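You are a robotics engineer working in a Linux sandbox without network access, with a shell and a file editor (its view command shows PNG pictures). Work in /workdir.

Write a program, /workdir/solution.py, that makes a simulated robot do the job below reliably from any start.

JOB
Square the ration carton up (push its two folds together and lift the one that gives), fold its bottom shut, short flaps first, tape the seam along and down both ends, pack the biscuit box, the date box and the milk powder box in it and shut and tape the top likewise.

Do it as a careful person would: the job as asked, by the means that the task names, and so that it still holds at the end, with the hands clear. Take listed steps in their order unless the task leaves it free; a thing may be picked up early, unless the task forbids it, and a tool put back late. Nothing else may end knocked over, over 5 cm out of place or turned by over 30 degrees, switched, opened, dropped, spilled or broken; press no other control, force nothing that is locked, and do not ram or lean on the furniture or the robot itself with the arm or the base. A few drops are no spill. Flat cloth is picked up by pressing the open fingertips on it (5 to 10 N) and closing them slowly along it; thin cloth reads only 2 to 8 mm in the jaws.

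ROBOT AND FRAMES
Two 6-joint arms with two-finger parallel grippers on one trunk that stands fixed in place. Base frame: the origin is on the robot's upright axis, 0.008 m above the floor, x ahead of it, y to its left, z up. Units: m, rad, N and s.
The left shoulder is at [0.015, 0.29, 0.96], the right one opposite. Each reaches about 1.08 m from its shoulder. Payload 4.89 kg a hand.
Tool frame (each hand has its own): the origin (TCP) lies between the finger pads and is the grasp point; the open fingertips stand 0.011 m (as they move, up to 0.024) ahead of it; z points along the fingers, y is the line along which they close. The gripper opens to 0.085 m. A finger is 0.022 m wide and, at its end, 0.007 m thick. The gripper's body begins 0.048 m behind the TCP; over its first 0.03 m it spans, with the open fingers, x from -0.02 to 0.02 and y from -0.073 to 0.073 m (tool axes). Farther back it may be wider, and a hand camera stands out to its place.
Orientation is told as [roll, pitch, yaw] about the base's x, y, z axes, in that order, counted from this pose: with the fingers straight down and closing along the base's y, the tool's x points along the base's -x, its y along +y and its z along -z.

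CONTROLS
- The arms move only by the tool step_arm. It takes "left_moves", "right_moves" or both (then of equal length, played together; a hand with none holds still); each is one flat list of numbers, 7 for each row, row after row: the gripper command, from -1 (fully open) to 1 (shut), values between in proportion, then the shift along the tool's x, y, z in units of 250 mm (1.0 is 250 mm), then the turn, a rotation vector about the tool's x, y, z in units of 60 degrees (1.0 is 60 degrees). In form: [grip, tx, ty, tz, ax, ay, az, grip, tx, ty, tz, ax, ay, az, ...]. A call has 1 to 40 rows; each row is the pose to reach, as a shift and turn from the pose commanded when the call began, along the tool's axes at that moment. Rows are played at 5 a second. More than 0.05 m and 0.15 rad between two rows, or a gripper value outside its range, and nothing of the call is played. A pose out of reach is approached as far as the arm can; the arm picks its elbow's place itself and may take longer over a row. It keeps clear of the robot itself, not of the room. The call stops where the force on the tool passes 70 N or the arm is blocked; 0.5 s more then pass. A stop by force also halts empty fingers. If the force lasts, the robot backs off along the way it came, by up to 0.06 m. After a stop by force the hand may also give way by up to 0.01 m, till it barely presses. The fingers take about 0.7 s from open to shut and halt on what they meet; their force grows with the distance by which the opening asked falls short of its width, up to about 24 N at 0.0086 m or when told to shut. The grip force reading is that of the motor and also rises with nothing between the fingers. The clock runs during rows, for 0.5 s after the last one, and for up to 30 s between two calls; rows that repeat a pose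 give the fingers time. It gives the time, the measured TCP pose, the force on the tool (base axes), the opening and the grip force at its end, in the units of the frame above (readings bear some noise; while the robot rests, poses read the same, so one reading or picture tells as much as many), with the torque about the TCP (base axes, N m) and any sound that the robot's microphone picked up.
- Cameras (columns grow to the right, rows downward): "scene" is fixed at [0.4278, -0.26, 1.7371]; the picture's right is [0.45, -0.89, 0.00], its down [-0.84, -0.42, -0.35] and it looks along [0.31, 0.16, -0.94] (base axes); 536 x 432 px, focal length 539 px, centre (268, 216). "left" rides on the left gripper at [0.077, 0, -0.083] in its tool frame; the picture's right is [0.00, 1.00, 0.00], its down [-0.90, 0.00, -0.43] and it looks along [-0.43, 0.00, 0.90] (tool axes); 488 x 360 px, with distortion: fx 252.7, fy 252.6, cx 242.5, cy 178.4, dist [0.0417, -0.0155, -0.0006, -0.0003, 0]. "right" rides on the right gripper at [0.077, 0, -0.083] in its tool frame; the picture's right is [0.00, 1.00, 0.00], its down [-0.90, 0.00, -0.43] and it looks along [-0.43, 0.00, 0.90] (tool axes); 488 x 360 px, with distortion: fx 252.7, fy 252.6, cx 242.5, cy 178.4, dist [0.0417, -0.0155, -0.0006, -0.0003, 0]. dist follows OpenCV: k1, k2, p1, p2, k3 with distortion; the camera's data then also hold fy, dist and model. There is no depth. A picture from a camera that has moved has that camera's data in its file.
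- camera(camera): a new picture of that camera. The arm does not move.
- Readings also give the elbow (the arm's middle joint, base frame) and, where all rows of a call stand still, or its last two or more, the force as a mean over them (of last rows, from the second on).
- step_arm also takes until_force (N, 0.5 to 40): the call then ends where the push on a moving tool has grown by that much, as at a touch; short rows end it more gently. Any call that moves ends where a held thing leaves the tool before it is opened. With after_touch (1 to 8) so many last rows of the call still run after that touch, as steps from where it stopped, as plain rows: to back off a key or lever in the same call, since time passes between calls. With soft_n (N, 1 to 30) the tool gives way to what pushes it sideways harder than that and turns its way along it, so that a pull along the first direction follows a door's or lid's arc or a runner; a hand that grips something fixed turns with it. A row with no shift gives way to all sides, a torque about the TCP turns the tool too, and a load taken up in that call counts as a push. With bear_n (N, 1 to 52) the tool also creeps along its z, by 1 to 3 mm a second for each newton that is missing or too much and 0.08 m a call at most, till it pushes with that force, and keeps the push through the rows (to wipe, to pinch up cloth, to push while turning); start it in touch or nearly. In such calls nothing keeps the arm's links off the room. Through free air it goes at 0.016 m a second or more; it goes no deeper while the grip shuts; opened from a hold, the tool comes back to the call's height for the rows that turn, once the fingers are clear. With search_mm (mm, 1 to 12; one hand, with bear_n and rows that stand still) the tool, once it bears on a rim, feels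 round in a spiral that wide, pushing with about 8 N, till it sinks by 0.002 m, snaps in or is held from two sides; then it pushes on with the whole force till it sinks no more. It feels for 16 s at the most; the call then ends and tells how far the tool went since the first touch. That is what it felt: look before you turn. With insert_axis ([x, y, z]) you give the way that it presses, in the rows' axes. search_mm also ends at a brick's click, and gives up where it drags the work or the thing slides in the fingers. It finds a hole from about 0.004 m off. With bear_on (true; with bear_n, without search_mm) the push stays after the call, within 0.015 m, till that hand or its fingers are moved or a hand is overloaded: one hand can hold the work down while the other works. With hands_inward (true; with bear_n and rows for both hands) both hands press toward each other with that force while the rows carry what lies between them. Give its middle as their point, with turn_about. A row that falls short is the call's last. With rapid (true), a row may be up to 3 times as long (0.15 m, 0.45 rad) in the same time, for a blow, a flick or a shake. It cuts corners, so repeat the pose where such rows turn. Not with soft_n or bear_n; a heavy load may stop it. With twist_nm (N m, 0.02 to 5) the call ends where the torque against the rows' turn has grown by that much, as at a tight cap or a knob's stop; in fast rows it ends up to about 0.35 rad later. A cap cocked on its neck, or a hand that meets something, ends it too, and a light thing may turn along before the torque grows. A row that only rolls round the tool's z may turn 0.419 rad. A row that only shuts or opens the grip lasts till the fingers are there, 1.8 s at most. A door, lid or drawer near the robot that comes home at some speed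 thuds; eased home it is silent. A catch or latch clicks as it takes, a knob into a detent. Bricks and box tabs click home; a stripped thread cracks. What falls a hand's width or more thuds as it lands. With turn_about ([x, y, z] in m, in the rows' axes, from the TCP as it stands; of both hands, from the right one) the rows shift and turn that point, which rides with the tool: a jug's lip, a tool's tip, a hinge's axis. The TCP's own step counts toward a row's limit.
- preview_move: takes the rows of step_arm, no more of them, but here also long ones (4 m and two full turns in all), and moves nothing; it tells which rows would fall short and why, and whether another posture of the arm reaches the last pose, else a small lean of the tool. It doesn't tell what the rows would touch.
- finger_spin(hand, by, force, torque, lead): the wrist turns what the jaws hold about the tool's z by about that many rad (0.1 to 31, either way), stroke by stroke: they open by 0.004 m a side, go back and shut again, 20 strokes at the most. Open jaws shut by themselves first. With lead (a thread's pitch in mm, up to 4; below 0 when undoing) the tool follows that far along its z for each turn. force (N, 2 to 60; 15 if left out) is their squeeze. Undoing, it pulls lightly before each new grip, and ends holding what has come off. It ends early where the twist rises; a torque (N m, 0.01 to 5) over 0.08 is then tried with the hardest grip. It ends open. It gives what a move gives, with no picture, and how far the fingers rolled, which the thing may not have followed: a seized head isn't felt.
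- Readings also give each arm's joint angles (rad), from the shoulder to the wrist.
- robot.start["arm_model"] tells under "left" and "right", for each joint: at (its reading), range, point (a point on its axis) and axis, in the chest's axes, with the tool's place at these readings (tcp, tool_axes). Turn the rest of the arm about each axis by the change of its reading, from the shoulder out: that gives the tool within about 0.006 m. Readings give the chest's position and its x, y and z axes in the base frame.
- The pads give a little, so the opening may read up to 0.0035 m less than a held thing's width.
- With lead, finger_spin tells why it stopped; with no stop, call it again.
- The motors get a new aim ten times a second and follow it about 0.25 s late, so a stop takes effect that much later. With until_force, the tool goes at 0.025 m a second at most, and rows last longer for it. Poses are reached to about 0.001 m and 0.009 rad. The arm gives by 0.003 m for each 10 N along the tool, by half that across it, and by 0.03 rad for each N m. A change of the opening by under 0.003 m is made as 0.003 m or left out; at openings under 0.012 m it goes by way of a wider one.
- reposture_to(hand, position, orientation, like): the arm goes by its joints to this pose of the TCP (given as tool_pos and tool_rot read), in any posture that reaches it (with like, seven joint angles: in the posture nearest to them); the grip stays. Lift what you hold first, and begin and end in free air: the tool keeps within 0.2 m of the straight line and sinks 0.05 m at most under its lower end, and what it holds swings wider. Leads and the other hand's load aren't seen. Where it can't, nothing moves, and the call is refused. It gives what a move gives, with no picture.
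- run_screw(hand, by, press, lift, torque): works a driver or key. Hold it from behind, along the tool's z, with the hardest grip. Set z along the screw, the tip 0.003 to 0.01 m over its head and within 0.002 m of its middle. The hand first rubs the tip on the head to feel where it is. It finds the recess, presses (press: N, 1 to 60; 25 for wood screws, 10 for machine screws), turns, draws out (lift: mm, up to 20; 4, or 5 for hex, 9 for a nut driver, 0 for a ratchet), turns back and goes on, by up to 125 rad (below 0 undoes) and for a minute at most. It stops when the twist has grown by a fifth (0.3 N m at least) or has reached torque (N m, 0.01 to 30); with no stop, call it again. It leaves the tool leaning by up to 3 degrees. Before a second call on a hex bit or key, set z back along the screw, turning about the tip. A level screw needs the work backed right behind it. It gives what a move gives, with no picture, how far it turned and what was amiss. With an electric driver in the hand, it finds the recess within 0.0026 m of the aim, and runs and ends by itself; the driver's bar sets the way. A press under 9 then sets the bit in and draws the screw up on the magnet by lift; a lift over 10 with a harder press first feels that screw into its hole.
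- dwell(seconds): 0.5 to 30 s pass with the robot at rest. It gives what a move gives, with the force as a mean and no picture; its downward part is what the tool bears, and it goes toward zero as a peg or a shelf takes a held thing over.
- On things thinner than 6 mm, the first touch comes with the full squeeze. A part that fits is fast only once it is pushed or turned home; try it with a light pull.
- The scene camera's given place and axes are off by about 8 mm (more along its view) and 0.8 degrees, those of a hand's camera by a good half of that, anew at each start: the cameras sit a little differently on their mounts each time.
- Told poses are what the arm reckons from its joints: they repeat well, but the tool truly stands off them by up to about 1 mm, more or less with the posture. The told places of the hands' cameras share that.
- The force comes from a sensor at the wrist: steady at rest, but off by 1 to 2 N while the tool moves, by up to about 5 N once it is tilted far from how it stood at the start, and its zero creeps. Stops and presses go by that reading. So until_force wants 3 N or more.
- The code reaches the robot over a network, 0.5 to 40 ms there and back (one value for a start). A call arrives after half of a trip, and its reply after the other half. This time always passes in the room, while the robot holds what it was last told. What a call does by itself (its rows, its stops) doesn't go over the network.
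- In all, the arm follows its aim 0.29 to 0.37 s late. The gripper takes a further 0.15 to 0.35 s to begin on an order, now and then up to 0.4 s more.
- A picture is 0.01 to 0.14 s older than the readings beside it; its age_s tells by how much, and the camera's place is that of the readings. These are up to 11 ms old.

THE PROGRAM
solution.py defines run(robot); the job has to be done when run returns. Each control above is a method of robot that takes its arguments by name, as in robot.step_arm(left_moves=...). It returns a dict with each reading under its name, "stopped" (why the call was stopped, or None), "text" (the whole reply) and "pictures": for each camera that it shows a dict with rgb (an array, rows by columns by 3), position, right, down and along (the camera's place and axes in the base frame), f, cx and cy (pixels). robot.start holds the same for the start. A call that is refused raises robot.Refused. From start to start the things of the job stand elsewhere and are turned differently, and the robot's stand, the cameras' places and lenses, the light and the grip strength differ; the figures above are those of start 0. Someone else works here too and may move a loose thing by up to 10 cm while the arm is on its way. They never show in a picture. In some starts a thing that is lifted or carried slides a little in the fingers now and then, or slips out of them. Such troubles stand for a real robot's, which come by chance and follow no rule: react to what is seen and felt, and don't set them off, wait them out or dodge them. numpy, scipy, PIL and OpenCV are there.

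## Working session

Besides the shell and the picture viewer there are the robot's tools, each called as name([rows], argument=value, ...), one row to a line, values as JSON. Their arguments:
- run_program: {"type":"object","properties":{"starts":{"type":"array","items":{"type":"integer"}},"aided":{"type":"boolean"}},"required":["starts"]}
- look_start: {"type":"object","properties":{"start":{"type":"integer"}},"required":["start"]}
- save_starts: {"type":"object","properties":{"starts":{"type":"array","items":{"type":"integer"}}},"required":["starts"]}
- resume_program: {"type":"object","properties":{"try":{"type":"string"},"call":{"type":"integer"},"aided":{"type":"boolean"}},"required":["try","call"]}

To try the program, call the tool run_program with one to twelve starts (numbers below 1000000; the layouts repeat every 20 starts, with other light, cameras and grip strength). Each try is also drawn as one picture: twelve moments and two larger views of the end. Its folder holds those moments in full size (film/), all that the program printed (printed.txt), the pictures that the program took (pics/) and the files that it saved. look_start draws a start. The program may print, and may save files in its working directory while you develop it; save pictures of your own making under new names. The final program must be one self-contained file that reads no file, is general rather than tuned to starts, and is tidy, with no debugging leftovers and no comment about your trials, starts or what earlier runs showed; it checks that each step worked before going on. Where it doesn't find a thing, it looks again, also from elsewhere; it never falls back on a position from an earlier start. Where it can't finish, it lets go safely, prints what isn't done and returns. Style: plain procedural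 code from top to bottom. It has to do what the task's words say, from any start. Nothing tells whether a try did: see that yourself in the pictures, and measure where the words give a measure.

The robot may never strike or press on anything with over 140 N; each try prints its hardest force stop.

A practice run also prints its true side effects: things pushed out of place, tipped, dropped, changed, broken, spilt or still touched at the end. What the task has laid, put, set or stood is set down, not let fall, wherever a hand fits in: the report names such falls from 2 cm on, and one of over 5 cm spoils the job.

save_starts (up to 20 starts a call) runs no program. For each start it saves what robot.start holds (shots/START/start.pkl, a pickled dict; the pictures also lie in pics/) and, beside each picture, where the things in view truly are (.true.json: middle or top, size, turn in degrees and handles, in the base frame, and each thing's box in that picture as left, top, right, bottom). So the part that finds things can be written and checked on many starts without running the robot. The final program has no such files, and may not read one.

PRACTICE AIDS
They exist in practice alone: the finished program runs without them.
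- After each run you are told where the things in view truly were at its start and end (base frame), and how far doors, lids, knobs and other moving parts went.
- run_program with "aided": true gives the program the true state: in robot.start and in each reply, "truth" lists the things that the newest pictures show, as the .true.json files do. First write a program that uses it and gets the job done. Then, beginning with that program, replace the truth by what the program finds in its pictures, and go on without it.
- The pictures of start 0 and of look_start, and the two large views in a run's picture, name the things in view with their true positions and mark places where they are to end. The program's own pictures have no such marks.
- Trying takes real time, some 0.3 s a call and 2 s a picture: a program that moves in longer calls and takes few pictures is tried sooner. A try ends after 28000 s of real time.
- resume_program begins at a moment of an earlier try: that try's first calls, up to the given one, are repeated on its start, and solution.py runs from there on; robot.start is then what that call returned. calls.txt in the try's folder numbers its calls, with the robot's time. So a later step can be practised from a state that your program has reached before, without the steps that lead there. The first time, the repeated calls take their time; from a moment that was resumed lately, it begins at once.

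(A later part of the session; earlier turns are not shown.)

View /workdir/v/a.png

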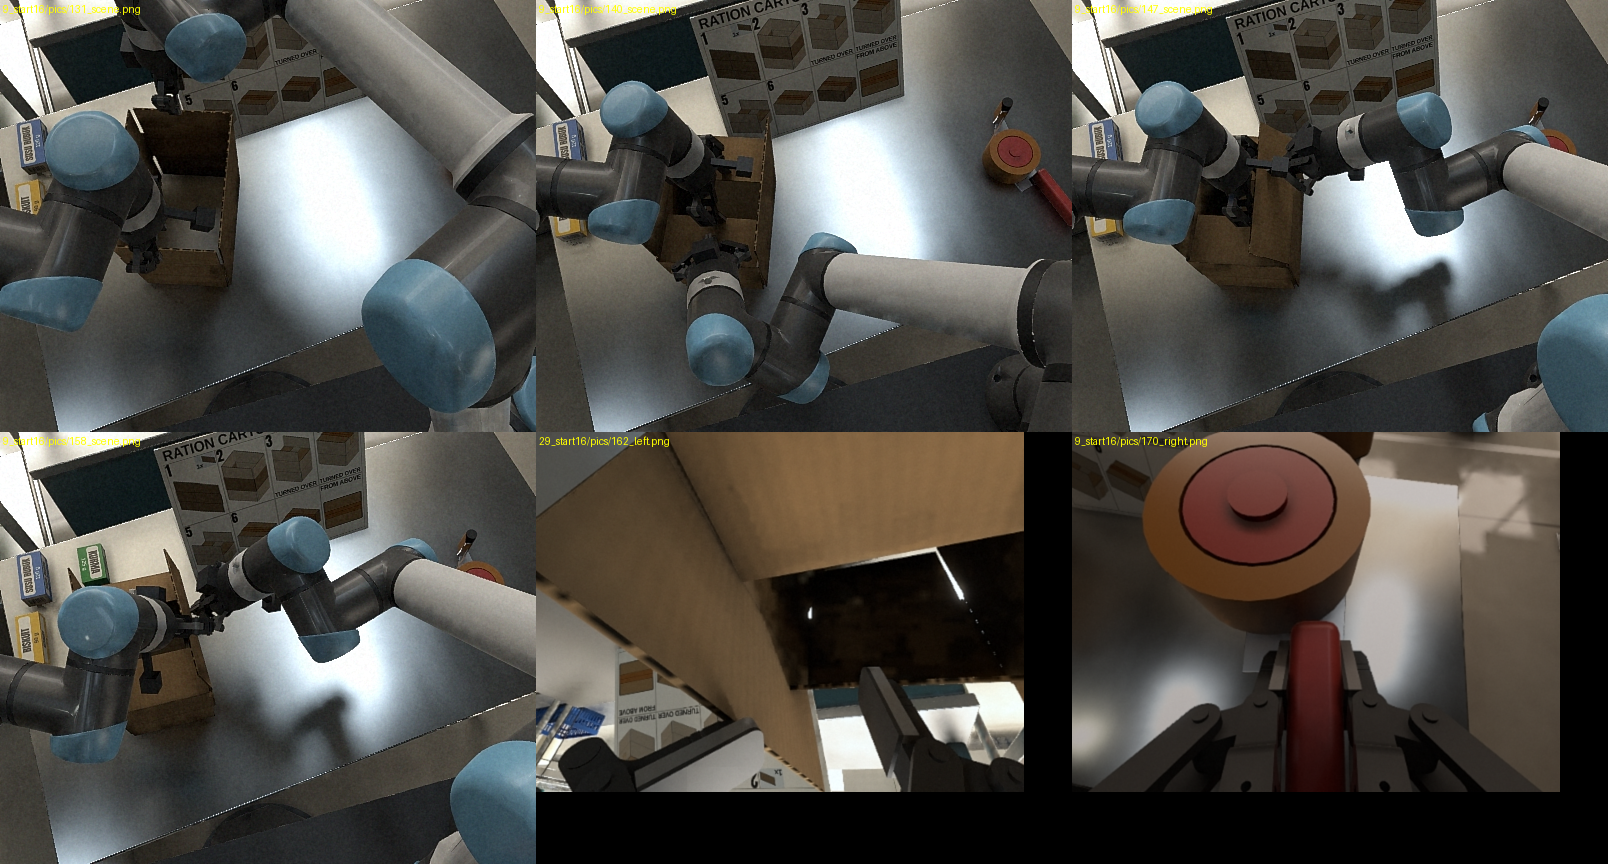

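```bash
cd /workdir; ls; cat lib0.py
```

```text
e1.py
e10.py
e11.py
e2.py
e3.py
e4.py
e5.py
e6.py
e7.py
e8.py
e9.py
last.sh
lib0.py
log.txt
mont.py
ortho.py
pics
runs
shots
sl.sh
solution.py
start0
t1.py
t2.py
v
import numpy as np, cv2, json
from scipy.spatial.transform import Rotation as Rot, Slerp
R0 = np.diag([-1.0, 1.0, -1.0])
S = {}
def unit(v):
    v = np.asarray(v, float); return v / np.linalg.norm(v)
def frame(z, y):
    z = unit(z); y = np.asarray(y, float); y = unit(y - z * (y @ z))
    return np.column_stack([np.cross(y, z), y, z])
def meas(h):
    r = S['r']
    return np.array(r[h + '_tool_pos']), Rot.from_euler('xyz', r[h + '_tool_rot']).as_matrix() @ R0
def init(robot):
    S['robot'] = robot; S['r'] = robot.start
    for h in ('left', 'right'):
        S[h] = meas(h); S[h + 'g'] = -1.0
def rows_for(h, poses, grips):
    p0, Q0 = S[h]; out = []
    for (p, Q), g in zip(poses, grips):
        out += [float(g)] + list(Q0.T @ (p - p0) / 0.25) + list(Rot.from_matrix(Q0.T @ Q).as_rotvec() / np.radians(60))
    return [float(x) for x in out]
def interp(a, b, t):
    rv = Rot.from_matrix(a[1].T @ b[1]).as_rotvec()
    return a[0] + (b[0] - a[0]) * t, a[1] @ Rot.from_rotvec(rv * t).as_matrix()
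def move(left=None, right=None, lg=None, rg=None, step=0.04, turn=0.13, **kw):
    tg = {'left': left, 'right': right}; gs = {'left': lg, 'right': rg}
    hs = [h for h in tg if tg[h] is not None or gs[h] is not None]
    n = 1
    for h in hs:
        if tg[h] is None: tg[h] = S[h]
        tg[h] = (np.array(tg[h][0], float), tg[h][1])
        if gs[h] is not None: S[h + 'g'] = gs[h]
        n = max(n, int(np.ceil(np.linalg.norm(tg[h][0] - S[h][0]) / step)), int(np.ceil(Rot.from_matrix(S[h][1].T @ tg[h][1]).magnitude() / turn)))
    path = {h: [interp(S[h], tg[h], (i + 1) / n) for i in range(n)] for h in hs}
    return play(**path, **kw)
def lookpose(target, along, dist, right):
    # camera looks along `along` at target from dist
    a = unit(along); rr = np.asarray(right, float); rr = unit(rr - a * (rr @ a))
    d = np.cross(a, rr)
    C = np.column_stack([rr, d, a]); Ct = np.column_stack([[0, 1, 0], unit([-0.903, 0, -0.429]), unit([-0.429, 0, 0.903])])
    Q = C @ Ct.T
    return np.asarray(target) - a * dist - Q @ np.array([0.077, 0, -0.083]), Q
np.set_printoptions(precision=4, suppress=True, linewidth=200)
UP = np.array([0, 0, 1.0])
LOG = open('log.txt', 'w')
def log(*a):
    print(*a, file=LOG); LOG.flush()
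def gw(w):
    return float(np.clip(1 - 2 * w / 0.085, -1, 1))
def rot(axis, deg):
    return Rot.from_rotvec(unit(axis) * np.radians(deg)).as_matrix()
def play(left=None, right=None, **kw):
    path = {h: p for h, p in (('left', left), ('right', right)) if p is not None}
    n = len(list(path.values())[0]); k = 0
    while k < n:
        a = {h + '_moves': rows_for(h, path[h][k:k + 40], [S[h + 'g']] * 40) for h in path}
        S['r'] = r = S['robot'].step_arm(**a, **kw)
        for h in path: S[h] = path[h][k:k + 40][-1]
        if r['stopped'] or 'out of reach' in r['text']:
            log('STOP', r['stopped'], '' if r['stopped'] else [l for l in r['text'].split('\n') if 'reach' in l])
            for h in SIDE: S[h] = meas(h)
            if r['stopped'] and 'left the tool' in r['stopped']:
                k += max(int(r['stopped'].split('row ')[1].split()[0].strip(':')) - 2, 0); continue
            break
        k += 40
    return r
def truth(r=None):
    return {t['name'].replace('ration carton ', ''): t for t in (r or S['r']).get('truth', [])}
def st(tag='', cam=None):
    r = S['r']; T = truth(S['robot'].camera(camera=cam) if cam else r)
    ab = lambda n: ''.join(w[0] for w in n.split())
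    c = T.get('ration carton', {})
    extra = [l for l in r['text'].split('\n') if not any(l.startswith(k) for k in ('time', 'left_', 'right_', 'chest', 'left joints', 'right joints'))]
    log(tag, 't=%.1f' % r['time_s'], 'FL', r['left_wrist_force'], 'FR', r['right_wrist_force'], ' '.join('%s=%.0f' % (ab(n), t['now']) for n, t in sorted(T.items()) if 'now' in t), c.get('centre'), c.get('yaw'), c.get('tilt'), [e[:150] for e in extra if 'as much as' not in e] or '')

def yawv(d):
    return np.array([np.cos(np.radians(d)), np.sin(np.radians(d)), 0])
def shift_box(name, to, yaw):
    t = truth(S['robot'].start)[name]; p = np.array(t['centre']) + 0.008 * UP
    y = yawv(t['yaw'] + 90); y = y if y[1] > 0 else -y
    Q = frame(-UP, y)
    move(left=(p + 0.1 * UP, Q), lg=-1); move(left=(p, Q), step=0.02)
    r = move(lg=gw(t['size'][1] - 0.003)); log('grip', r['left_grip_width'], r['left_gripper_force'])
    move(left=(p + 0.1 * UP, Q)); Q = frame(-UP, yawv(yaw + 90)); p = np.array([to[0], to[1], p[2]])
    r = move(left=(p + 0.1 * UP, Q)); log('grip', r['left_grip_width'], r['left_gripper_force'], r['left_wrist_force']); move(left=(p, Q), step=0.02); move(lg=-1); move(left=(p + 0.15 * UP, Q))
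SIDE = {'left': -1.0, 'right': 1.0}
LIM = np.array([[-2.967, 2.967], [-1.658, 1.954], [0.035, 2.862], [-1.151, 4.764], [-2.967, 2.967], [-3.054, 3.054]])
def ik(h, p, Q):
    sg = SIDE[h]; z = Q[:, 2]
    W = p - 0.242 * z - np.array([0.06, -0.42 * sg, 0.96])
    rho = np.hypot(W[0], W[1])
    if rho < 0.14: return None
    th = np.arctan2(W[1], W[0]) - sg * np.arcsin(0.134 / rho)
    e = np.array([np.cos(th), np.sin(th), 0]); n = np.array([-e[1], e[0], 0])
    q5 = np.arccos(np.clip(sg * (z @ n), -1, 1))
    a = unit(np.cross(z, n))
    V = W - 0.1 * a; r, hgt = V @ e, V[2]
    c = (r * r + hgt * hgt - 0.425 ** 2 - 0.392 ** 2) / (2 * 0.425 * 0.392)
    if abs(c) > 1: return None
    q3 = np.arccos(c); q2 = np.arctan2(r, hgt) - np.arctan2(0.392 * np.sin(q3), 0.425 + 0.392 * c)
    q4 = (q2 + q3 + np.arctan2(a[2], a @ e) + 1.33) % (2 * np.pi) - 1.33
    q6 = sg * np.arctan2(np.cross(-a, Q[:, 0]) @ z, -a @ Q[:, 0])
    return np.array([sg * th, q2, q3, q4, q5, q6])
def travel(h, p1, Q1, step=0.04):
    p0, Q0 = S[h]; qa = ik(h, p0, Q0)[5]; qb = ik(h, p1, Q1)[5]
    ax = np.cross(Q0[:, 2], Q1[:, 2]); ang = np.arctan2(np.linalg.norm(ax), Q0[:, 2] @ Q1[:, 2]); ax = ax / (np.linalg.norm(ax) + 1e-12)
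    n = int(np.ceil(max(np.linalg.norm(p1 - p0) / step, 1)))
    while True:
        path = []
        for t in np.linspace(0, 1, n + 1):
            p = p0 + (p1 - p0) * t; Q = Rot.from_rotvec(ax * ang * t).as_matrix() @ Q0
            d = SIDE[h] * (qa + (qb - qa) * t - ik(h, p, Q)[5])
            path.append((p, Q @ Rot.from_rotvec([0, 0, d]).as_matrix()))
        if max(Rot.from_matrix(a[1].T @ b[1]).magnitude() for a, b in zip(path, path[1:])) < 0.14: break
        n += 1
    return play(**{h: path[1:]})
def lean(d, deg):
    return -UP * np.cos(np.radians(deg)) + unit(d) * np.sin(np.radians(deg))
def at(P, Q, local):
    return P - Q @ np.array(local, float), Q
def cframe():
    T = truth(S['robot'].camera(camera='scene'))
    t = T['front top flap'] if 'front top flap' in T else T['front bottom flap']; sg = 1 if 'front top flap' in T else -1
    ex = unit(t['axis']) * sg; ey = np.cross(UP, ex)
    return np.array(t['pivot']) - sg * 0.0505 * ey - 0.002 * UP, ex, ey
def down(h, d=0.03, f=4):
    return move(**{h: (S[h][0] - d * UP, S[h][1])}, step=0.002, until_force=f)
def nudge(**k):
    kw = {a: b for a, b in k.items() if a not in SIDE}
    return move(**{h: (S[h][0] + k[h], S[h][1]) for h in k if h in SIDE}, **kw)
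def roll(c, ex, h0, h1, sq=0.003):
    ey = np.cross(UP, ex)
    def pose(h, psi, z, gap):
        sg = SIDE[h]; Q = rot(ex, psi) @ frame(lean(-sg * ex, 40), -sg * ey)
        return at(c + z * UP + sg * (0.1237 + gap) * ex, Q, [-0.011, 0, 0.019])
    def both(psi, z, gap, **k): return move(**{h: pose(h, psi, z, gap) for h in SIDE}, **k)
    both(40, h0 + 0.2, 0.06, lg=gw(0.06), rg=gw(0.06)); both(40, h0, 0.04); both(40, h0, 0.008, step=0.01); st('near')
    both(40, h0, 0.0, step=0.002); st('zero'); both(40, h0, -sq, step=0.002); st('sq', 'scene')
    both(40, 0.18, -sq, step=0.01); st('up')
    play(**{h: [pose(h, a, 0.18, -sq) for a in np.linspace(40, -50, 30)] for h in SIDE}); st('turned', 'scene')
    both(-50, h1, -sq, step=0.005); st('down'); both(-50, h1, 0.04, step=0.004); st('free'); both(-50, h1 + 0.2, 0.06); both(0, h1 + 0.2, 0.06); st('up', 'scene')
def tip(P, Q, n, w=0.0):
    # fingertips' middle over P, resting on a plane through P with outward normal n
    d = Q.T @ n
    return P + n * (0.011 * abs(d[0]) + (w / 2 + 0.007) * abs(d[1])) - Q[:, 2] * 0.024, Q
def short_pose(C, ex, h, a, r=0.06, gap=0.0):
    sg = SIDE[h]; ey = np.cross(UP, ex); t = np.radians(a)
    n = sg * ex * np.cos(t) + UP * np.sin(t); d = -sg * ex * np.sin(t) + UP * np.cos(t)
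    Q = frame(lean(-sg * ex, np.interp(a, [0, 90, 135], [45, 30, 15])), -sg * ey)
    return tip(C + 0.047 * UP + sg * 0.122 * ex + r * d + (0.002 + gap) * n, Q, n)
def long_pose(C, ex, h, a, r=0.06, gap=0.0):
    sg = SIDE[h]; ey = np.cross(UP, ex); t = np.radians(a)
    n = sg * ey * np.cos(t) + UP * np.sin(t); d = -sg * ey * np.sin(t) + UP * np.cos(t)
    Q = rot(ex, -sg * np.interp(a, [0, 90], [25, 10])) @ frame(lean(-sg * ex, 35), -sg * ey)
    return tip(C + 0.051 * UP + sg * 0.087 * ey + r * d + (0.002 + gap) * n, Q, n)
def cup():
    T = truth(S['robot'].camera(camera='scene'))
    ex = yawv(T['ration carton']['yaw']); a, b = np.array(T['left wall']['centre']), np.array(T['right wall']['centre'])
    return (a + b) / 2, unit((b - a) * [1, 1, 0])
def flap(hinge, out, a, r, gap=0.0):
    t = np.radians(a); n = out * np.cos(t) + UP * np.sin(t)
    return hinge + r * (UP * np.cos(t) - out * np.sin(t)) + (0.002 + gap) * n, n
def shut(C, ex):
    ey = np.cross(UP, ex)
    def RS(a, gap=0.0):
        P, n = flap(C + 0.047 * UP + 0.122 * ex + 0.015 * ey, ex, a, np.interp(a, [0, 90], [0.06, 0.04]), gap)
        return tip(P, frame(lean(-ex, 45), -ey), n)
    QS = frame(lean(-ey, 12), -ex)
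    def LS(a, gap=0.0):
        P, n = flap(C + 0.047 * UP - 0.122 * ex + 0.015 * ey, -ex, a, np.interp(a, [40, 90], [0.068, 0.0795]), gap)
        return at(P + 0.002 * UP, QS, [0, 0.0425, 0.011])
    def RL(a, gap=0.0, r=0.065):
        P, n = flap(C + 0.051 * UP - 0.087 * ey + 0.04 * ex, -ey, a, r, gap)
        return tip(P, rot(ex, np.interp(a, [0, 90], [20, 5])) @ frame(lean(-ex, 40), -ey), n)
    QL = frame(lean(ex, 30), ey)
    def LL(a, gap=0.0):
        P, n = flap(C + 0.051 * UP + 0.087 * ey - 0.02 * ex, ey, a, np.interp(a, [40, 90], [0.068, 0.0445]), gap)
        return at(P, QL, [0.011, 0.0425, 0.011])
    def over(P, z): return P[0] + z * UP, P[1]
    move(left=over(LS(0, 0.015), 0.06), right=over(RS(0, 0.02), 0.06), lg=-1, rg=1)
    move(left=LS(0, 0.015), right=RS(0, 0.015)); move(left=LS(0), right=RS(0)); st('pre')
    A = np.linspace(0, 94, 30)
    play(left=[LS(a) for a in A], right=[RS(np.interp(a, [0, 30, 65], [0, 35, 95])) for a in A]); st('shorts', 'scene')
    nudge(right=0.12 * UP + 0.05 * ex); st('handed')
    move(right=over(RL(0, 0.015), 0.06)); move(right=RL(0, 0.015)); move(right=RL(0)); st('pre')
    if play(right=[RL(a) for a in np.linspace(0, 30, 8)], until_force=15)['stopped']: return
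    st('30'); play(right=[RL(a) for a in np.linspace(30, 65, 8)]); st('65', 'scene')
    nudge(left=0.02 * UP, step=0.005); nudge(left=0.11 * UP); st('left out')
    play(right=[RL(a) for a in np.linspace(65, 90, 8)]); st('90'); move(right=RL(90, -0.003)); st('press')
    move(left=over(LL(0, 0.015), 0.06)); move(left=LL(0, 0.015)); move(left=LL(0)); st('pre')
    play(left=[LL(a) for a in np.linspace(0, 45, 12)]); st('45')
    play(left=[LL(a) for a in np.linspace(45, 90, 12)]); st('90', 'scene'); move(left=LL(90, -0.004)); st('press')
    nudge(right=0.1 * UP + 0.05 * ex); st('right out', 'scene')
TG = np.radians(48); QG = frame([np.sin(TG), 0, -np.cos(TG)], [0, -1, 0]); PG = np.array([-0.192, 0.033, 0.003])
def hand(p, G): return p + G @ PG, G @ QG
def gun(s, phi):
    f = np.radians(phi); u = -np.sin(f) * s - np.cos(f) * UP; v = -np.cos(f) * s + np.sin(f) * UP
    return np.column_stack([u, v, np.cross(u, v)])
def get_gun(centre, yaw):
    u = yawv(yaw); G = np.column_stack([u, np.cross(UP, u), UP])
    p, Q = hand(np.array(centre) + G @ [0.1415, -0.0505, 0], G)
    move(rg=gw(0.05)); travel('right', p + 0.3 * UP, Q)
    move(right=(p + 0.08 * UP, Q)); move(right=(p, Q), step=0.01)
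    r = move(rg=1); log(r['right_grip_width'], r['right_gripper_force'])
    r = move(right=(p + 0.3 * UP, Q), step=0.02); st('lifted', 'right')
def chain(a, b, r, n):
    return np.column_stack([np.linspace(a, b, n), np.full(n, r)])
def body(h, p, Q):
    q = ik(h, p, Q)
    if q is None: return None
    sg = SIDE[h]; e = yawv(np.degrees(sg * q[0])); n = sg * np.cross(UP, e); z = Q[:, 2]
    sh = np.array([0.06, -0.42 * sg, 0.96]); el = sh + 0.425 * (np.sin(q[1]) * e + np.cos(q[1]) * UP)
    w1 = el + 0.392 * (np.sin(q[1] + q[2]) * e + np.cos(q[1] + q[2]) * UP); W = p - 0.242 * z
    return np.vstack([chain(sh + 0.138 * n, el + 0.138 * n, 0.055, 9), chain(el + 0.147 * n, el + 0.027 * n, 0.055, 3), chain(el, w1, 0.04, 10),
        chain(w1 - 0.013 * n, w1 + 0.134 * n, 0.042, 4), chain(w1 + 0.134 * n, W, 0.046, 3), chain(W - 0.02 * z, p - 0.11 * z, 0.042, 4),
        chain(p - 0.055 * z - 0.05 * Q[:, 1], p - 0.055 * z + 0.05 * Q[:, 1], 0.024, 3), [[*(p + Q @ [0.077, 0, -0.083]), 0.02]]])
def gap(A, B):
    return (np.linalg.norm(A[:, None, :3] - B[None, :, :3], axis=2) - A[:, None, 3] - B[None, :, 3]).min()
def gun_body(p, Q):
    G = Q @ QG.T; o = p - G @ PG
    return np.vstack([chain(o + G @ [-0.17, 0.033, 0], o + G @ [-0.285, 0.033, 0], 0.02, 4), [[*(o + G @ [-0.1065, 0.0595, 0]), 0.06], [*(o + G @ [-0.03, 0.01, 0]), 0.035]]])
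def over(P, z): return P[0] + z * UP, P[1]
def swing(C0, ex0, C1, ex1):
    def pose(h, t, z):
        a = np.degrees(np.arctan2(np.cross(ex0, ex1)[2], ex0 @ ex1)); ex = rot(UP, a * t) @ ex0
        return C0 + (C1 - C0) * t + SIDE[h] * 0.122 * ex + (0.115 + z) * UP, frame(-UP, -ex)
    move(**{h: pose(h, 0, 0.07) for h in SIDE}, lg=gw(0.06), rg=gw(0.06)); move(**{h: pose(h, 0, 0) for h in SIDE}, step=0.015); st('around')
    move(lg=gw(0.012), rg=gw(0.012)); r = move(lg=1, rg=1); st('pinched'); log(r['left_grip_width'], r['right_grip_width'], r['left_gripper_force'])
    move(**{h: pose(h, 0, 0.06) for h in SIDE}, step=0.015); st('up')
    play(**{h: [pose(h, t, 0.06) for t in np.linspace(0, 1, 20)] for h in SIDE}); st('swung')
    move(**{h: pose(h, 1, 0) for h in SIDE}, step=0.008); st('down', 'scene')
    move(lg=gw(0.04), rg=gw(0.04)); move(**{h: pose(h, 1, 0.07) for h in SIDE}); st('free')
def shut(C, s):
    b = np.cross(s, UP)
    def RS(a, gap=0.0):
        P, n = flap(C + 0.047 * UP + 0.122 * s, s, a, np.interp(a, [0, 90], [0.06, 0.04]), gap)
        return tip(P, rot(UP, 20) @ frame(lean(-s, 45), b), n)
    def LS(a, gap=0.0):
        P, n = flap(C + 0.047 * UP - 0.122 * s - 0.004 * b, -s, a, np.interp(a, [40, 90], [0.068, 0.0795]), gap)
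        return at(P, frame(lean(-b, 15), s), [-0.011, -0.0425, 0.011])
    def RL(a, gap=0.0):
        P, n = flap(C + 0.051 * UP - 0.087 * b - 0.03 * s, -b, a, 0.065, gap)
        return tip(P, frame(lean(b, np.interp(a, [50, 90], [55, 35])), s), n)
    def LL(a, gap=0.0):
        P, n = flap(C + 0.051 * UP + 0.087 * b + 0.04 * s, b, a, np.interp(a, [40, 90], [0.066, 0.062]), gap)
        return at(P, frame(lean(-s, 20), b), [0.011, 0.025, 0.021])
    move(lg=-1, rg=1)
    move(left=over(S['left'], 0.05), right=(S['right'][0] - 0.25 * b + 0.15 * s, S['right'][1]))
    move(left=over(LS(0, 0.015), 0.06)); move(right=over(RS(0, 0.02), 0.06))
    move(left=LS(0, 0.015), right=RS(0, 0.015)); move(left=LS(0), right=RS(0)); st('pre')
    A = np.linspace(0, 94, 30)
    play(left=[LS(a) for a in A], right=[RS(np.interp(a, [0, 30, 65], [0, 35, 95])) for a in A]); st('shorts', 'scene')
    nudge(right=0.13 * UP + 0.03 * s); st('handed')
    move(right=over(RL(0, 0.03), 0.06)); move(right=RL(0, 0.015)); move(right=RL(0)); st('pre')
    play(right=[RL(a) for a in np.linspace(0, 30, 8)])
    st('30'); play(right=[RL(a) for a in np.linspace(30, 58, 8)]); st('58', 'scene')
    nudge(left=0.02 * UP + 0.005 * b, step=0.005); nudge(left=0.11 * UP + 0.02 * b); st('left out')
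    move(left=over(LL(0, 0.03), 0.06))
    play(right=[RL(a) for a in np.linspace(58, 90, 8)]); st('90'); move(right=RL(90, -0.005)); st('press')
    move(left=LL(0, 0.015)); move(left=LL(0)); st('pre')
    play(left=[LL(a) for a in np.linspace(0, 45, 12)]); st('45')
    play(left=[LL(a) for a in np.linspace(45, 90, 12)]); st('90', 'scene'); move(left=LL(90, -0.007)); st('press')
    nudge(right=0.1 * UP - 0.05 * b); move(left=LL(90, -0.007)); st('right out', 'left')
```

```bash
cd /workdir; for f in e5.py e6.py e7.py e9.py e11.py sl.sh last.sh ortho.py mont.py; do echo "#### $f"; cat $f; done
```

```text
#### e5.py
def run(robot):
    init(robot)
    shift_box('milk powder box', (0.80, 0.33), 0); shift_box('date box', (0.80, 0.2), 0); shift_box('biscuit box', (0.65, 0.35), 0)
    c, ex, ey = cframe()
    Q = frame(-UP, ey); QR = frame(-UP, -ey)
    move(left=(c - 0.07 * ex + 0.1 * UP, Q), right=(c + 0.2 * ex + 0.1 * UP, QR), lg=gw(0.05), rg=gw(0.05))
    nudge(left=-0.06 * UP, right=-0.055 * UP); down('left'); down('right'); nudge(left=-0.002 * UP, right=-0.002 * UP); st('press')
    z = [S[h][0][2] - c[2] for h in SIDE]
    c = np.array([0.55, -0.08, c[2]]); ex = yawv(-90); ey = yawv(0); Q = frame(-UP, ey); QR = frame(-UP, -ey)
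    move(left=(c - 0.07 * ex + z[0] * UP, Q), right=(c + 0.2 * ex + z[1] * UP, QR), step=0.01); st('dragged')
    nudge(left=0.03 * UP, right=0.03 * UP)
    move(left=(c - 0.145 * ex + 0.07 * UP, Q), right=(c + 0.315 * ex + 0.07 * UP, QR))
    c, ex, ey = cframe(); log(c, ex)
    QL = frame(lean(ex, 18), ey); QR = frame(-UP, -ey)
    move(left=at(c - 0.126 * ex + 0.015 * UP, QL, [-0.011, 0, 0.022]), right=at(c + 0.297 * ex + 0.008 * UP, QR, [-0.011, 0, 0.022]), step=0.02)
    down('left'); down('right'); nudge(left=0.0007 * UP + 0.006 * ex, right=0.001 * UP)
    nudge(right=-0.03 * ex, step=0.002, until_force=5); st('touch')
    p0 = meas('right')[0]
    arc = lambda a: np.cos(np.radians(a)) * ex + np.sin(np.radians(a)) * UP
    nudge(right=-0.02 * ex, step=0.002); st('pushed')
    def pose(a):
        return p0 + 0.17 * (arc(a) - arc(2.5)) - ex * np.interp(a, [6, 30], [0.02, 0.0]), QR
    play(right=[pose(a) for a in np.linspace(2.5, 10, 20)]); st('10')
    play(right=[pose(a) for a in np.linspace(10, 70, 30)]); st('70')
    play(right=[pose(a) for a in np.linspace(70, 85, 10)]); st('85')
    play(right=[pose(a) for a in np.linspace(85, 32, 20)]); st('32')
    nudge(left=0.03 * UP - 0.02 * ex, right=0.02 * ex - 0.03 * UP, step=0.004); st('free', 'scene')
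    c, ex, ey = cframe()
    QL = frame(lean(ey, 45), -ex)
    nudge(left=0.08 * UP - 0.2 * ey)
    move(left=at(c - 0.17 * ey + 0.05 * ex + 0.06 * UP, QL, [0.011, 0, 0.022]))
    move(left=at(c - 0.124 * ey + 0.05 * ex + 0.012 * UP, QL, [0.011, 0, 0.022]), step=0.01); st('in')
    down('left'); nudge(left=-0.004 * UP); st('pinned', 'scene')
    def pose(a):
        Q = frame(lean(-ex, np.interp(a, [20, 90, 150], [40, 25, -20])), -ey)
        return at(c + 0.12 * ex + 0.0035 * UP + np.interp(a, [20, 70], [0.165, 0.15]) * arc(a) + 0.0035 * arc(a - 90), Q, [-0.011, 0, 0.022])
    p, Q = pose(10); move(right=(p + 0.04 * ex, Q), step=0.01); move(right=(p, Q), step=0.01); st('under')
    play(right=[pose(a) for a in np.linspace(10, 90, 30)]); st('90')
    for top, back in [(120, 55), (135, 65)]:
        play(right=[pose(a) for a in np.linspace(90, top, 15)]); st('top %d' % top)
        play(right=[pose(a) for a in np.linspace(top, back, 20)]); st('back')
        play(right=[pose(a) for a in np.linspace(back, 90, 10)]); st('90')
    play(right=[pose(a) for a in np.linspace(90, 135, 15)]); st('top', 'scene')
    S['r'] = robot.dwell(seconds=20); st('dwelt')
    play(right=[pose(a) for a in np.linspace(top, back, 20)]); st('back')
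    S['r'] = robot.dwell(seconds=20); st('dwelt', 'scene')
#### e6.py
def run(robot):
    init(robot)
    S['leftg'] = S['rightg'] = gw(0.05)
    c, ex, ey = cframe(); log(c, ex)
    QL = frame(-UP, ey); QR = frame(-UP, -ey)
    move(left=at(c - 0.126 * ex + 0.015 * UP, QL, [-0.011, 0, 0.022]), right=at(c + 0.297 * ex + 0.015 * UP, QR, [-0.011, 0, 0.022]), step=0.02)
    down('left'); down('right'); nudge(left=0.0015 * UP + 0.006 * ex, right=0.0015 * UP)
    nudge(right=-0.03 * ex, step=0.002, until_force=5); st('touch')
    p0 = meas('right')[0]; l0 = meas('left')[0]; tipL = l0 + QL @ [-0.011, 0, 0.022]
    arc = lambda a: np.cos(np.radians(a)) * ex + np.sin(np.radians(a)) * UP
    nudge(right=-0.011 * ex, left=0.011 * ex, step=0.001); st('pushed')
    def pr(a):
        return p0 + 0.17 * (arc(a) - arc(2.5)) - ex * np.interp(a, [6, 30], [0.011, 0.0]), QR
    def pl(a):
        return at(tipL + ex * np.interp(a, [6, 30], [0.011, 0.0]), frame(lean(ex, np.interp(a, [35, 70], [0, 20])), ey), [-0.011, 0, 0.022])
    def go(a, b, n):
        play(left=[pl(x) for x in np.linspace(a, b, n)], right=[pr(x) for x in np.linspace(a, b, n)]); st(b)
    go(2.5, 10, 20); go(10, 30, 15); go(30, 60, 15); go(60, 80, 10); go(80, 85, 5); go(85, 32, 20)
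    nudge(left=0.03 * UP - 0.02 * ex, right=0.02 * ex - 0.03 * UP, step=0.004); st('free', 'scene')
    c, ex, ey = cframe()
    QL = frame(lean(ey, 45), -ex)
    nudge(left=0.08 * UP - 0.2 * ey)
    move(left=at(c - 0.17 * ey + 0.05 * ex + 0.06 * UP, QL, [0.011, 0, 0.022]))
    move(left=at(c - 0.124 * ey + 0.05 * ex + 0.012 * UP, QL, [0.011, 0, 0.022]), step=0.01); st('in')
    down('left'); nudge(left=-0.004 * UP); st('pinned', 'scene')
    def pose(a):
        Q = frame(lean(-ex, np.interp(a, [20, 90, 150], [40, 25, -20])), -ey)
        return at(c + 0.12 * ex + 0.0035 * UP + np.interp(a, [20, 70], [0.165, 0.15]) * arc(a) + 0.0035 * arc(a - 90), Q, [-0.011, 0, 0.022])
    p, Q = pose(10); move(right=(p + 0.04 * ex, Q), step=0.01); move(right=(p, Q), step=0.01); st('under')
    play(right=[pose(a) for a in np.linspace(10, 90, 30)]); st('90')
    for top, back in [(120, 55), (135, 65)]:
        play(right=[pose(a) for a in np.linspace(90, top, 15)]); st('top %d' % top)
        play(right=[pose(a) for a in np.linspace(top, back, 20)]); st('back')
        play(right=[pose(a) for a in np.linspace(back, 90, 10)]); st('90')
    play(right=[pose(a) for a in np.linspace(90, 135, 15)]); st('top', 'scene')
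    S['r'] = robot.dwell(seconds=20); st('dwelt')
    play(right=[pose(a) for a in np.linspace(top, back, 20)]); st('back')
    S['r'] = robot.dwell(seconds=20); st('dwelt', 'scene')
#### e7.py
def run(robot):
    init(robot)
    S['leftg'] = S['rightg'] = gw(0.05)
    c, ex, ey = cframe(); log(c, ex)
    nudge(left=0.01 * UP, right=0.03 * ex); nudge(left=-0.05 * ey + 0.03 * UP, right=0.1 * UP); nudge(left=0.25 * UP, right=0.05 * UP)
    roll(c, ex, 0.089, 0.136)
#### e9.py
def run(robot):
    init(robot); S['rightg'] = 1
    C, ex = np.array([0.533, -0.081, 0.877]), yawv(-90); s = -ex; ey = np.cross(UP, ex)
    top = C + 0.053 * UP + 0.002 * ey
    def G(x, z, phi): return hand(top + x * s + z * UP, gun(s, phi))
    nudge(left=-0.01 * UP, step=0.003); st('lp')
    x0 = -0.132
    move(right=G(-0.15, -0.05, -15)); move(right=G(x0, -0.05, -15), step=0.002); st('press')
    for z in (-0.04, -0.02, 0):
        move(right=G(x0, z, -15), step=0.004); st(z)
    R = 0.0095
    play(right=[G(x0 + R - R * np.cos(a), R * np.sin(a), -15) for a in np.linspace(0, np.pi / 2, 8)]); st('edge')
    for x in (-0.11, -0.07, -0.02):
        move(right=G(x, R, -15), step=0.004); st(x)
    st('end', 'scene')
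    nudge(left=0.05 * UP + 0.03 * s, step=0.005); st('left off', 'scene')
    QL = rot(ex, -35) @ frame(lean(ex, 25), -ex)
    move(left=at(top + 0.07 * ey + 0.06 * s + 0.04 * UP, QL, [0, 0, 0.024]), lg=1); down('left', 0.05); nudge(left=-0.002 * UP); st('hold')
    for x in (0.03, 0.08, 0.12):
        move(right=G(x, R, -15), step=0.004); st(x)
    st('edge', 'scene')
    for x in (0.15, 0.18, 0.2):
        move(right=G(x, R, -15), step=0.004); st(x)
    st('beyond', 'scene')
    for z in (0, -0.01, -0.02, -0.03, -0.04, -0.05):
        move(right=G(0.2, z, -15), step=0.004); st(z)
    st('cut', 'scene')
    move(right=G(0.23, 0.1, -15)); st('up', 'scene')
#### e11.py
def run(robot):
    init(robot)
    C0, ex0 = cup(); s = yawv(162); C = np.array([0.53, 0.03, 0.877])
    swing(C0, ex0, C, -s); log(cup())
    shut(C, s)
    get_gun([0.49, -0.603, 0.769], 15)
#### sl.sh
#!/bin/bash
d=$(/workdir/last.sh); cut -c1-${2:-230} $d/log.txt | sed -E 's/ [a-z]{2}f=-?0//g' | grep -v 'STOP stopped in row.*as much as'; [ -n "$1" ] && python3 mont.py v/a.png 3 1 $(ls $d/pics/*.png | grep -v 000_ | tail -$1)
#### last.sh
#!/bin/bash
ls -d /workdir/runs/* | sort | tail -1
#### ortho.py
import numpy as np, cv2, pickle, json
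from PIL import Image
from mont import mont
def proj(pic,P):
    d=P-pic['position']; z=d@pic['along']; x=d@pic['right']/z; y=d@pic['down']/z
    if 'dist' in pic:
        k1,k2,p1,p2,k3=pic['dist']; r2=np.minimum(x*x+y*y,3); s=1+k1*r2+k2*r2**2+k3*r2**3
        x,y=x*s+2*p1*x*y+p2*(r2+2*x*x), y*s+p1*(r2+2*y*y)+2*p2*x*y
    return np.stack([pic['f']*x+pic['cx'],pic.get('fy',pic['f'])*y+pic['cy']],-1)
def ortho(pic,z,x0=0,x1=1.35,y0=-0.95,y1=0.65,res=0.004):
    X,Y=np.meshgrid(np.arange(x1,x0,-res),np.arange(y1,y0,-res),indexing='ij')
    uv=proj(pic,np.stack([X,Y,np.full_like(X,z)],-1)).astype(np.float32)
    return cv2.remap(pic['rgb'],uv[...,0],uv[...,1],cv2.INTER_LINEAR)
def truths(s):
    T={}
    for c in ('scene','left','right'):
        for t in json.load(open(f'shots/{s}/pics/000_{c}.true.json'))['things']: T.setdefault(t['name'],t)
    return T
def loadpic(f):
    d=json.load(open(f[:-4]+'.json')); d={k:(np.array(v) if isinstance(v,list) else v) for k,v in d.items()}; d['rgb']=np.array(Image.open(f).convert('RGB')); return d
if __name__=='__main__':
    ims=[]
    for s in range(20):
        d=pickle.load(open(f'shots/{s}/start.pkl','rb')); T=truths(s)
        z=T['biscuit box']['foot_top_z'][0]
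        im=ortho(d['pictures']['scene'],z)
        px=lambda p:(int((0.65-p[1])/0.004),int((1.35-p[0])/0.004))
        for n in('leaflet','red tape gun'):
            if n in T:
                t=T[n];a=np.radians(t['yaw']);u=np.array([np.cos(a),np.sin(a)])*t['size'][0]/2;v=np.array([-np.sin(a),np.cos(a)])*t['size'][1]/2;c=np.array(t['centre'][:2])
                cv2.polylines(im,[np.array([px(c+u+v),px(c+u-v),px(c-u-v),px(c-u+v)])],True,(0,255,0))
        for y in(-.42,.42): cv2.circle(im,px((0.06,y)),5,(255,0,0),-1)
        ims.append(Image.fromarray(im)); p=d['pictures']['scene']; print(s,p['position'],p['along'],p['f'],d['left_tool_pos'],d['right_tool_pos'])
    mont(ims,'v/a.png',5,1)
#### mont.py
import sys
from PIL import Image, ImageDraw
def mont(files,out,cols=3,scale=1.0,labels=None):
    ims=[Image.open(f).convert('RGB') if isinstance(f,str) else f for f in files]
    w=max(i.size[0] for i in ims);h=max(i.size[1] for i in ims)
    w=int(w*scale);h=int(h*scale)
    rows=(len(ims)+cols-1)//cols
    M=Image.new('RGB',(w*cols,h*rows))
    for k,i in enumerate(ims):
        i=i.resize((int(i.size[0]*scale),int(i.size[1]*scale)),Image.LANCZOS)
        d=ImageDraw.Draw(i); d.text((3,3),labels[k] if labels else (files[k][-28:] if isinstance(files[k],str) else str(k)),fill=(255,255,0))
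        M.paste(i,((k%cols)*w,(k//cols)*h))
    M.save(out)
if __name__=='__main__':
    mont(sys.argv[4:],sys.argv[1],int(sys.argv[2]),float(sys.argv[3]))
```

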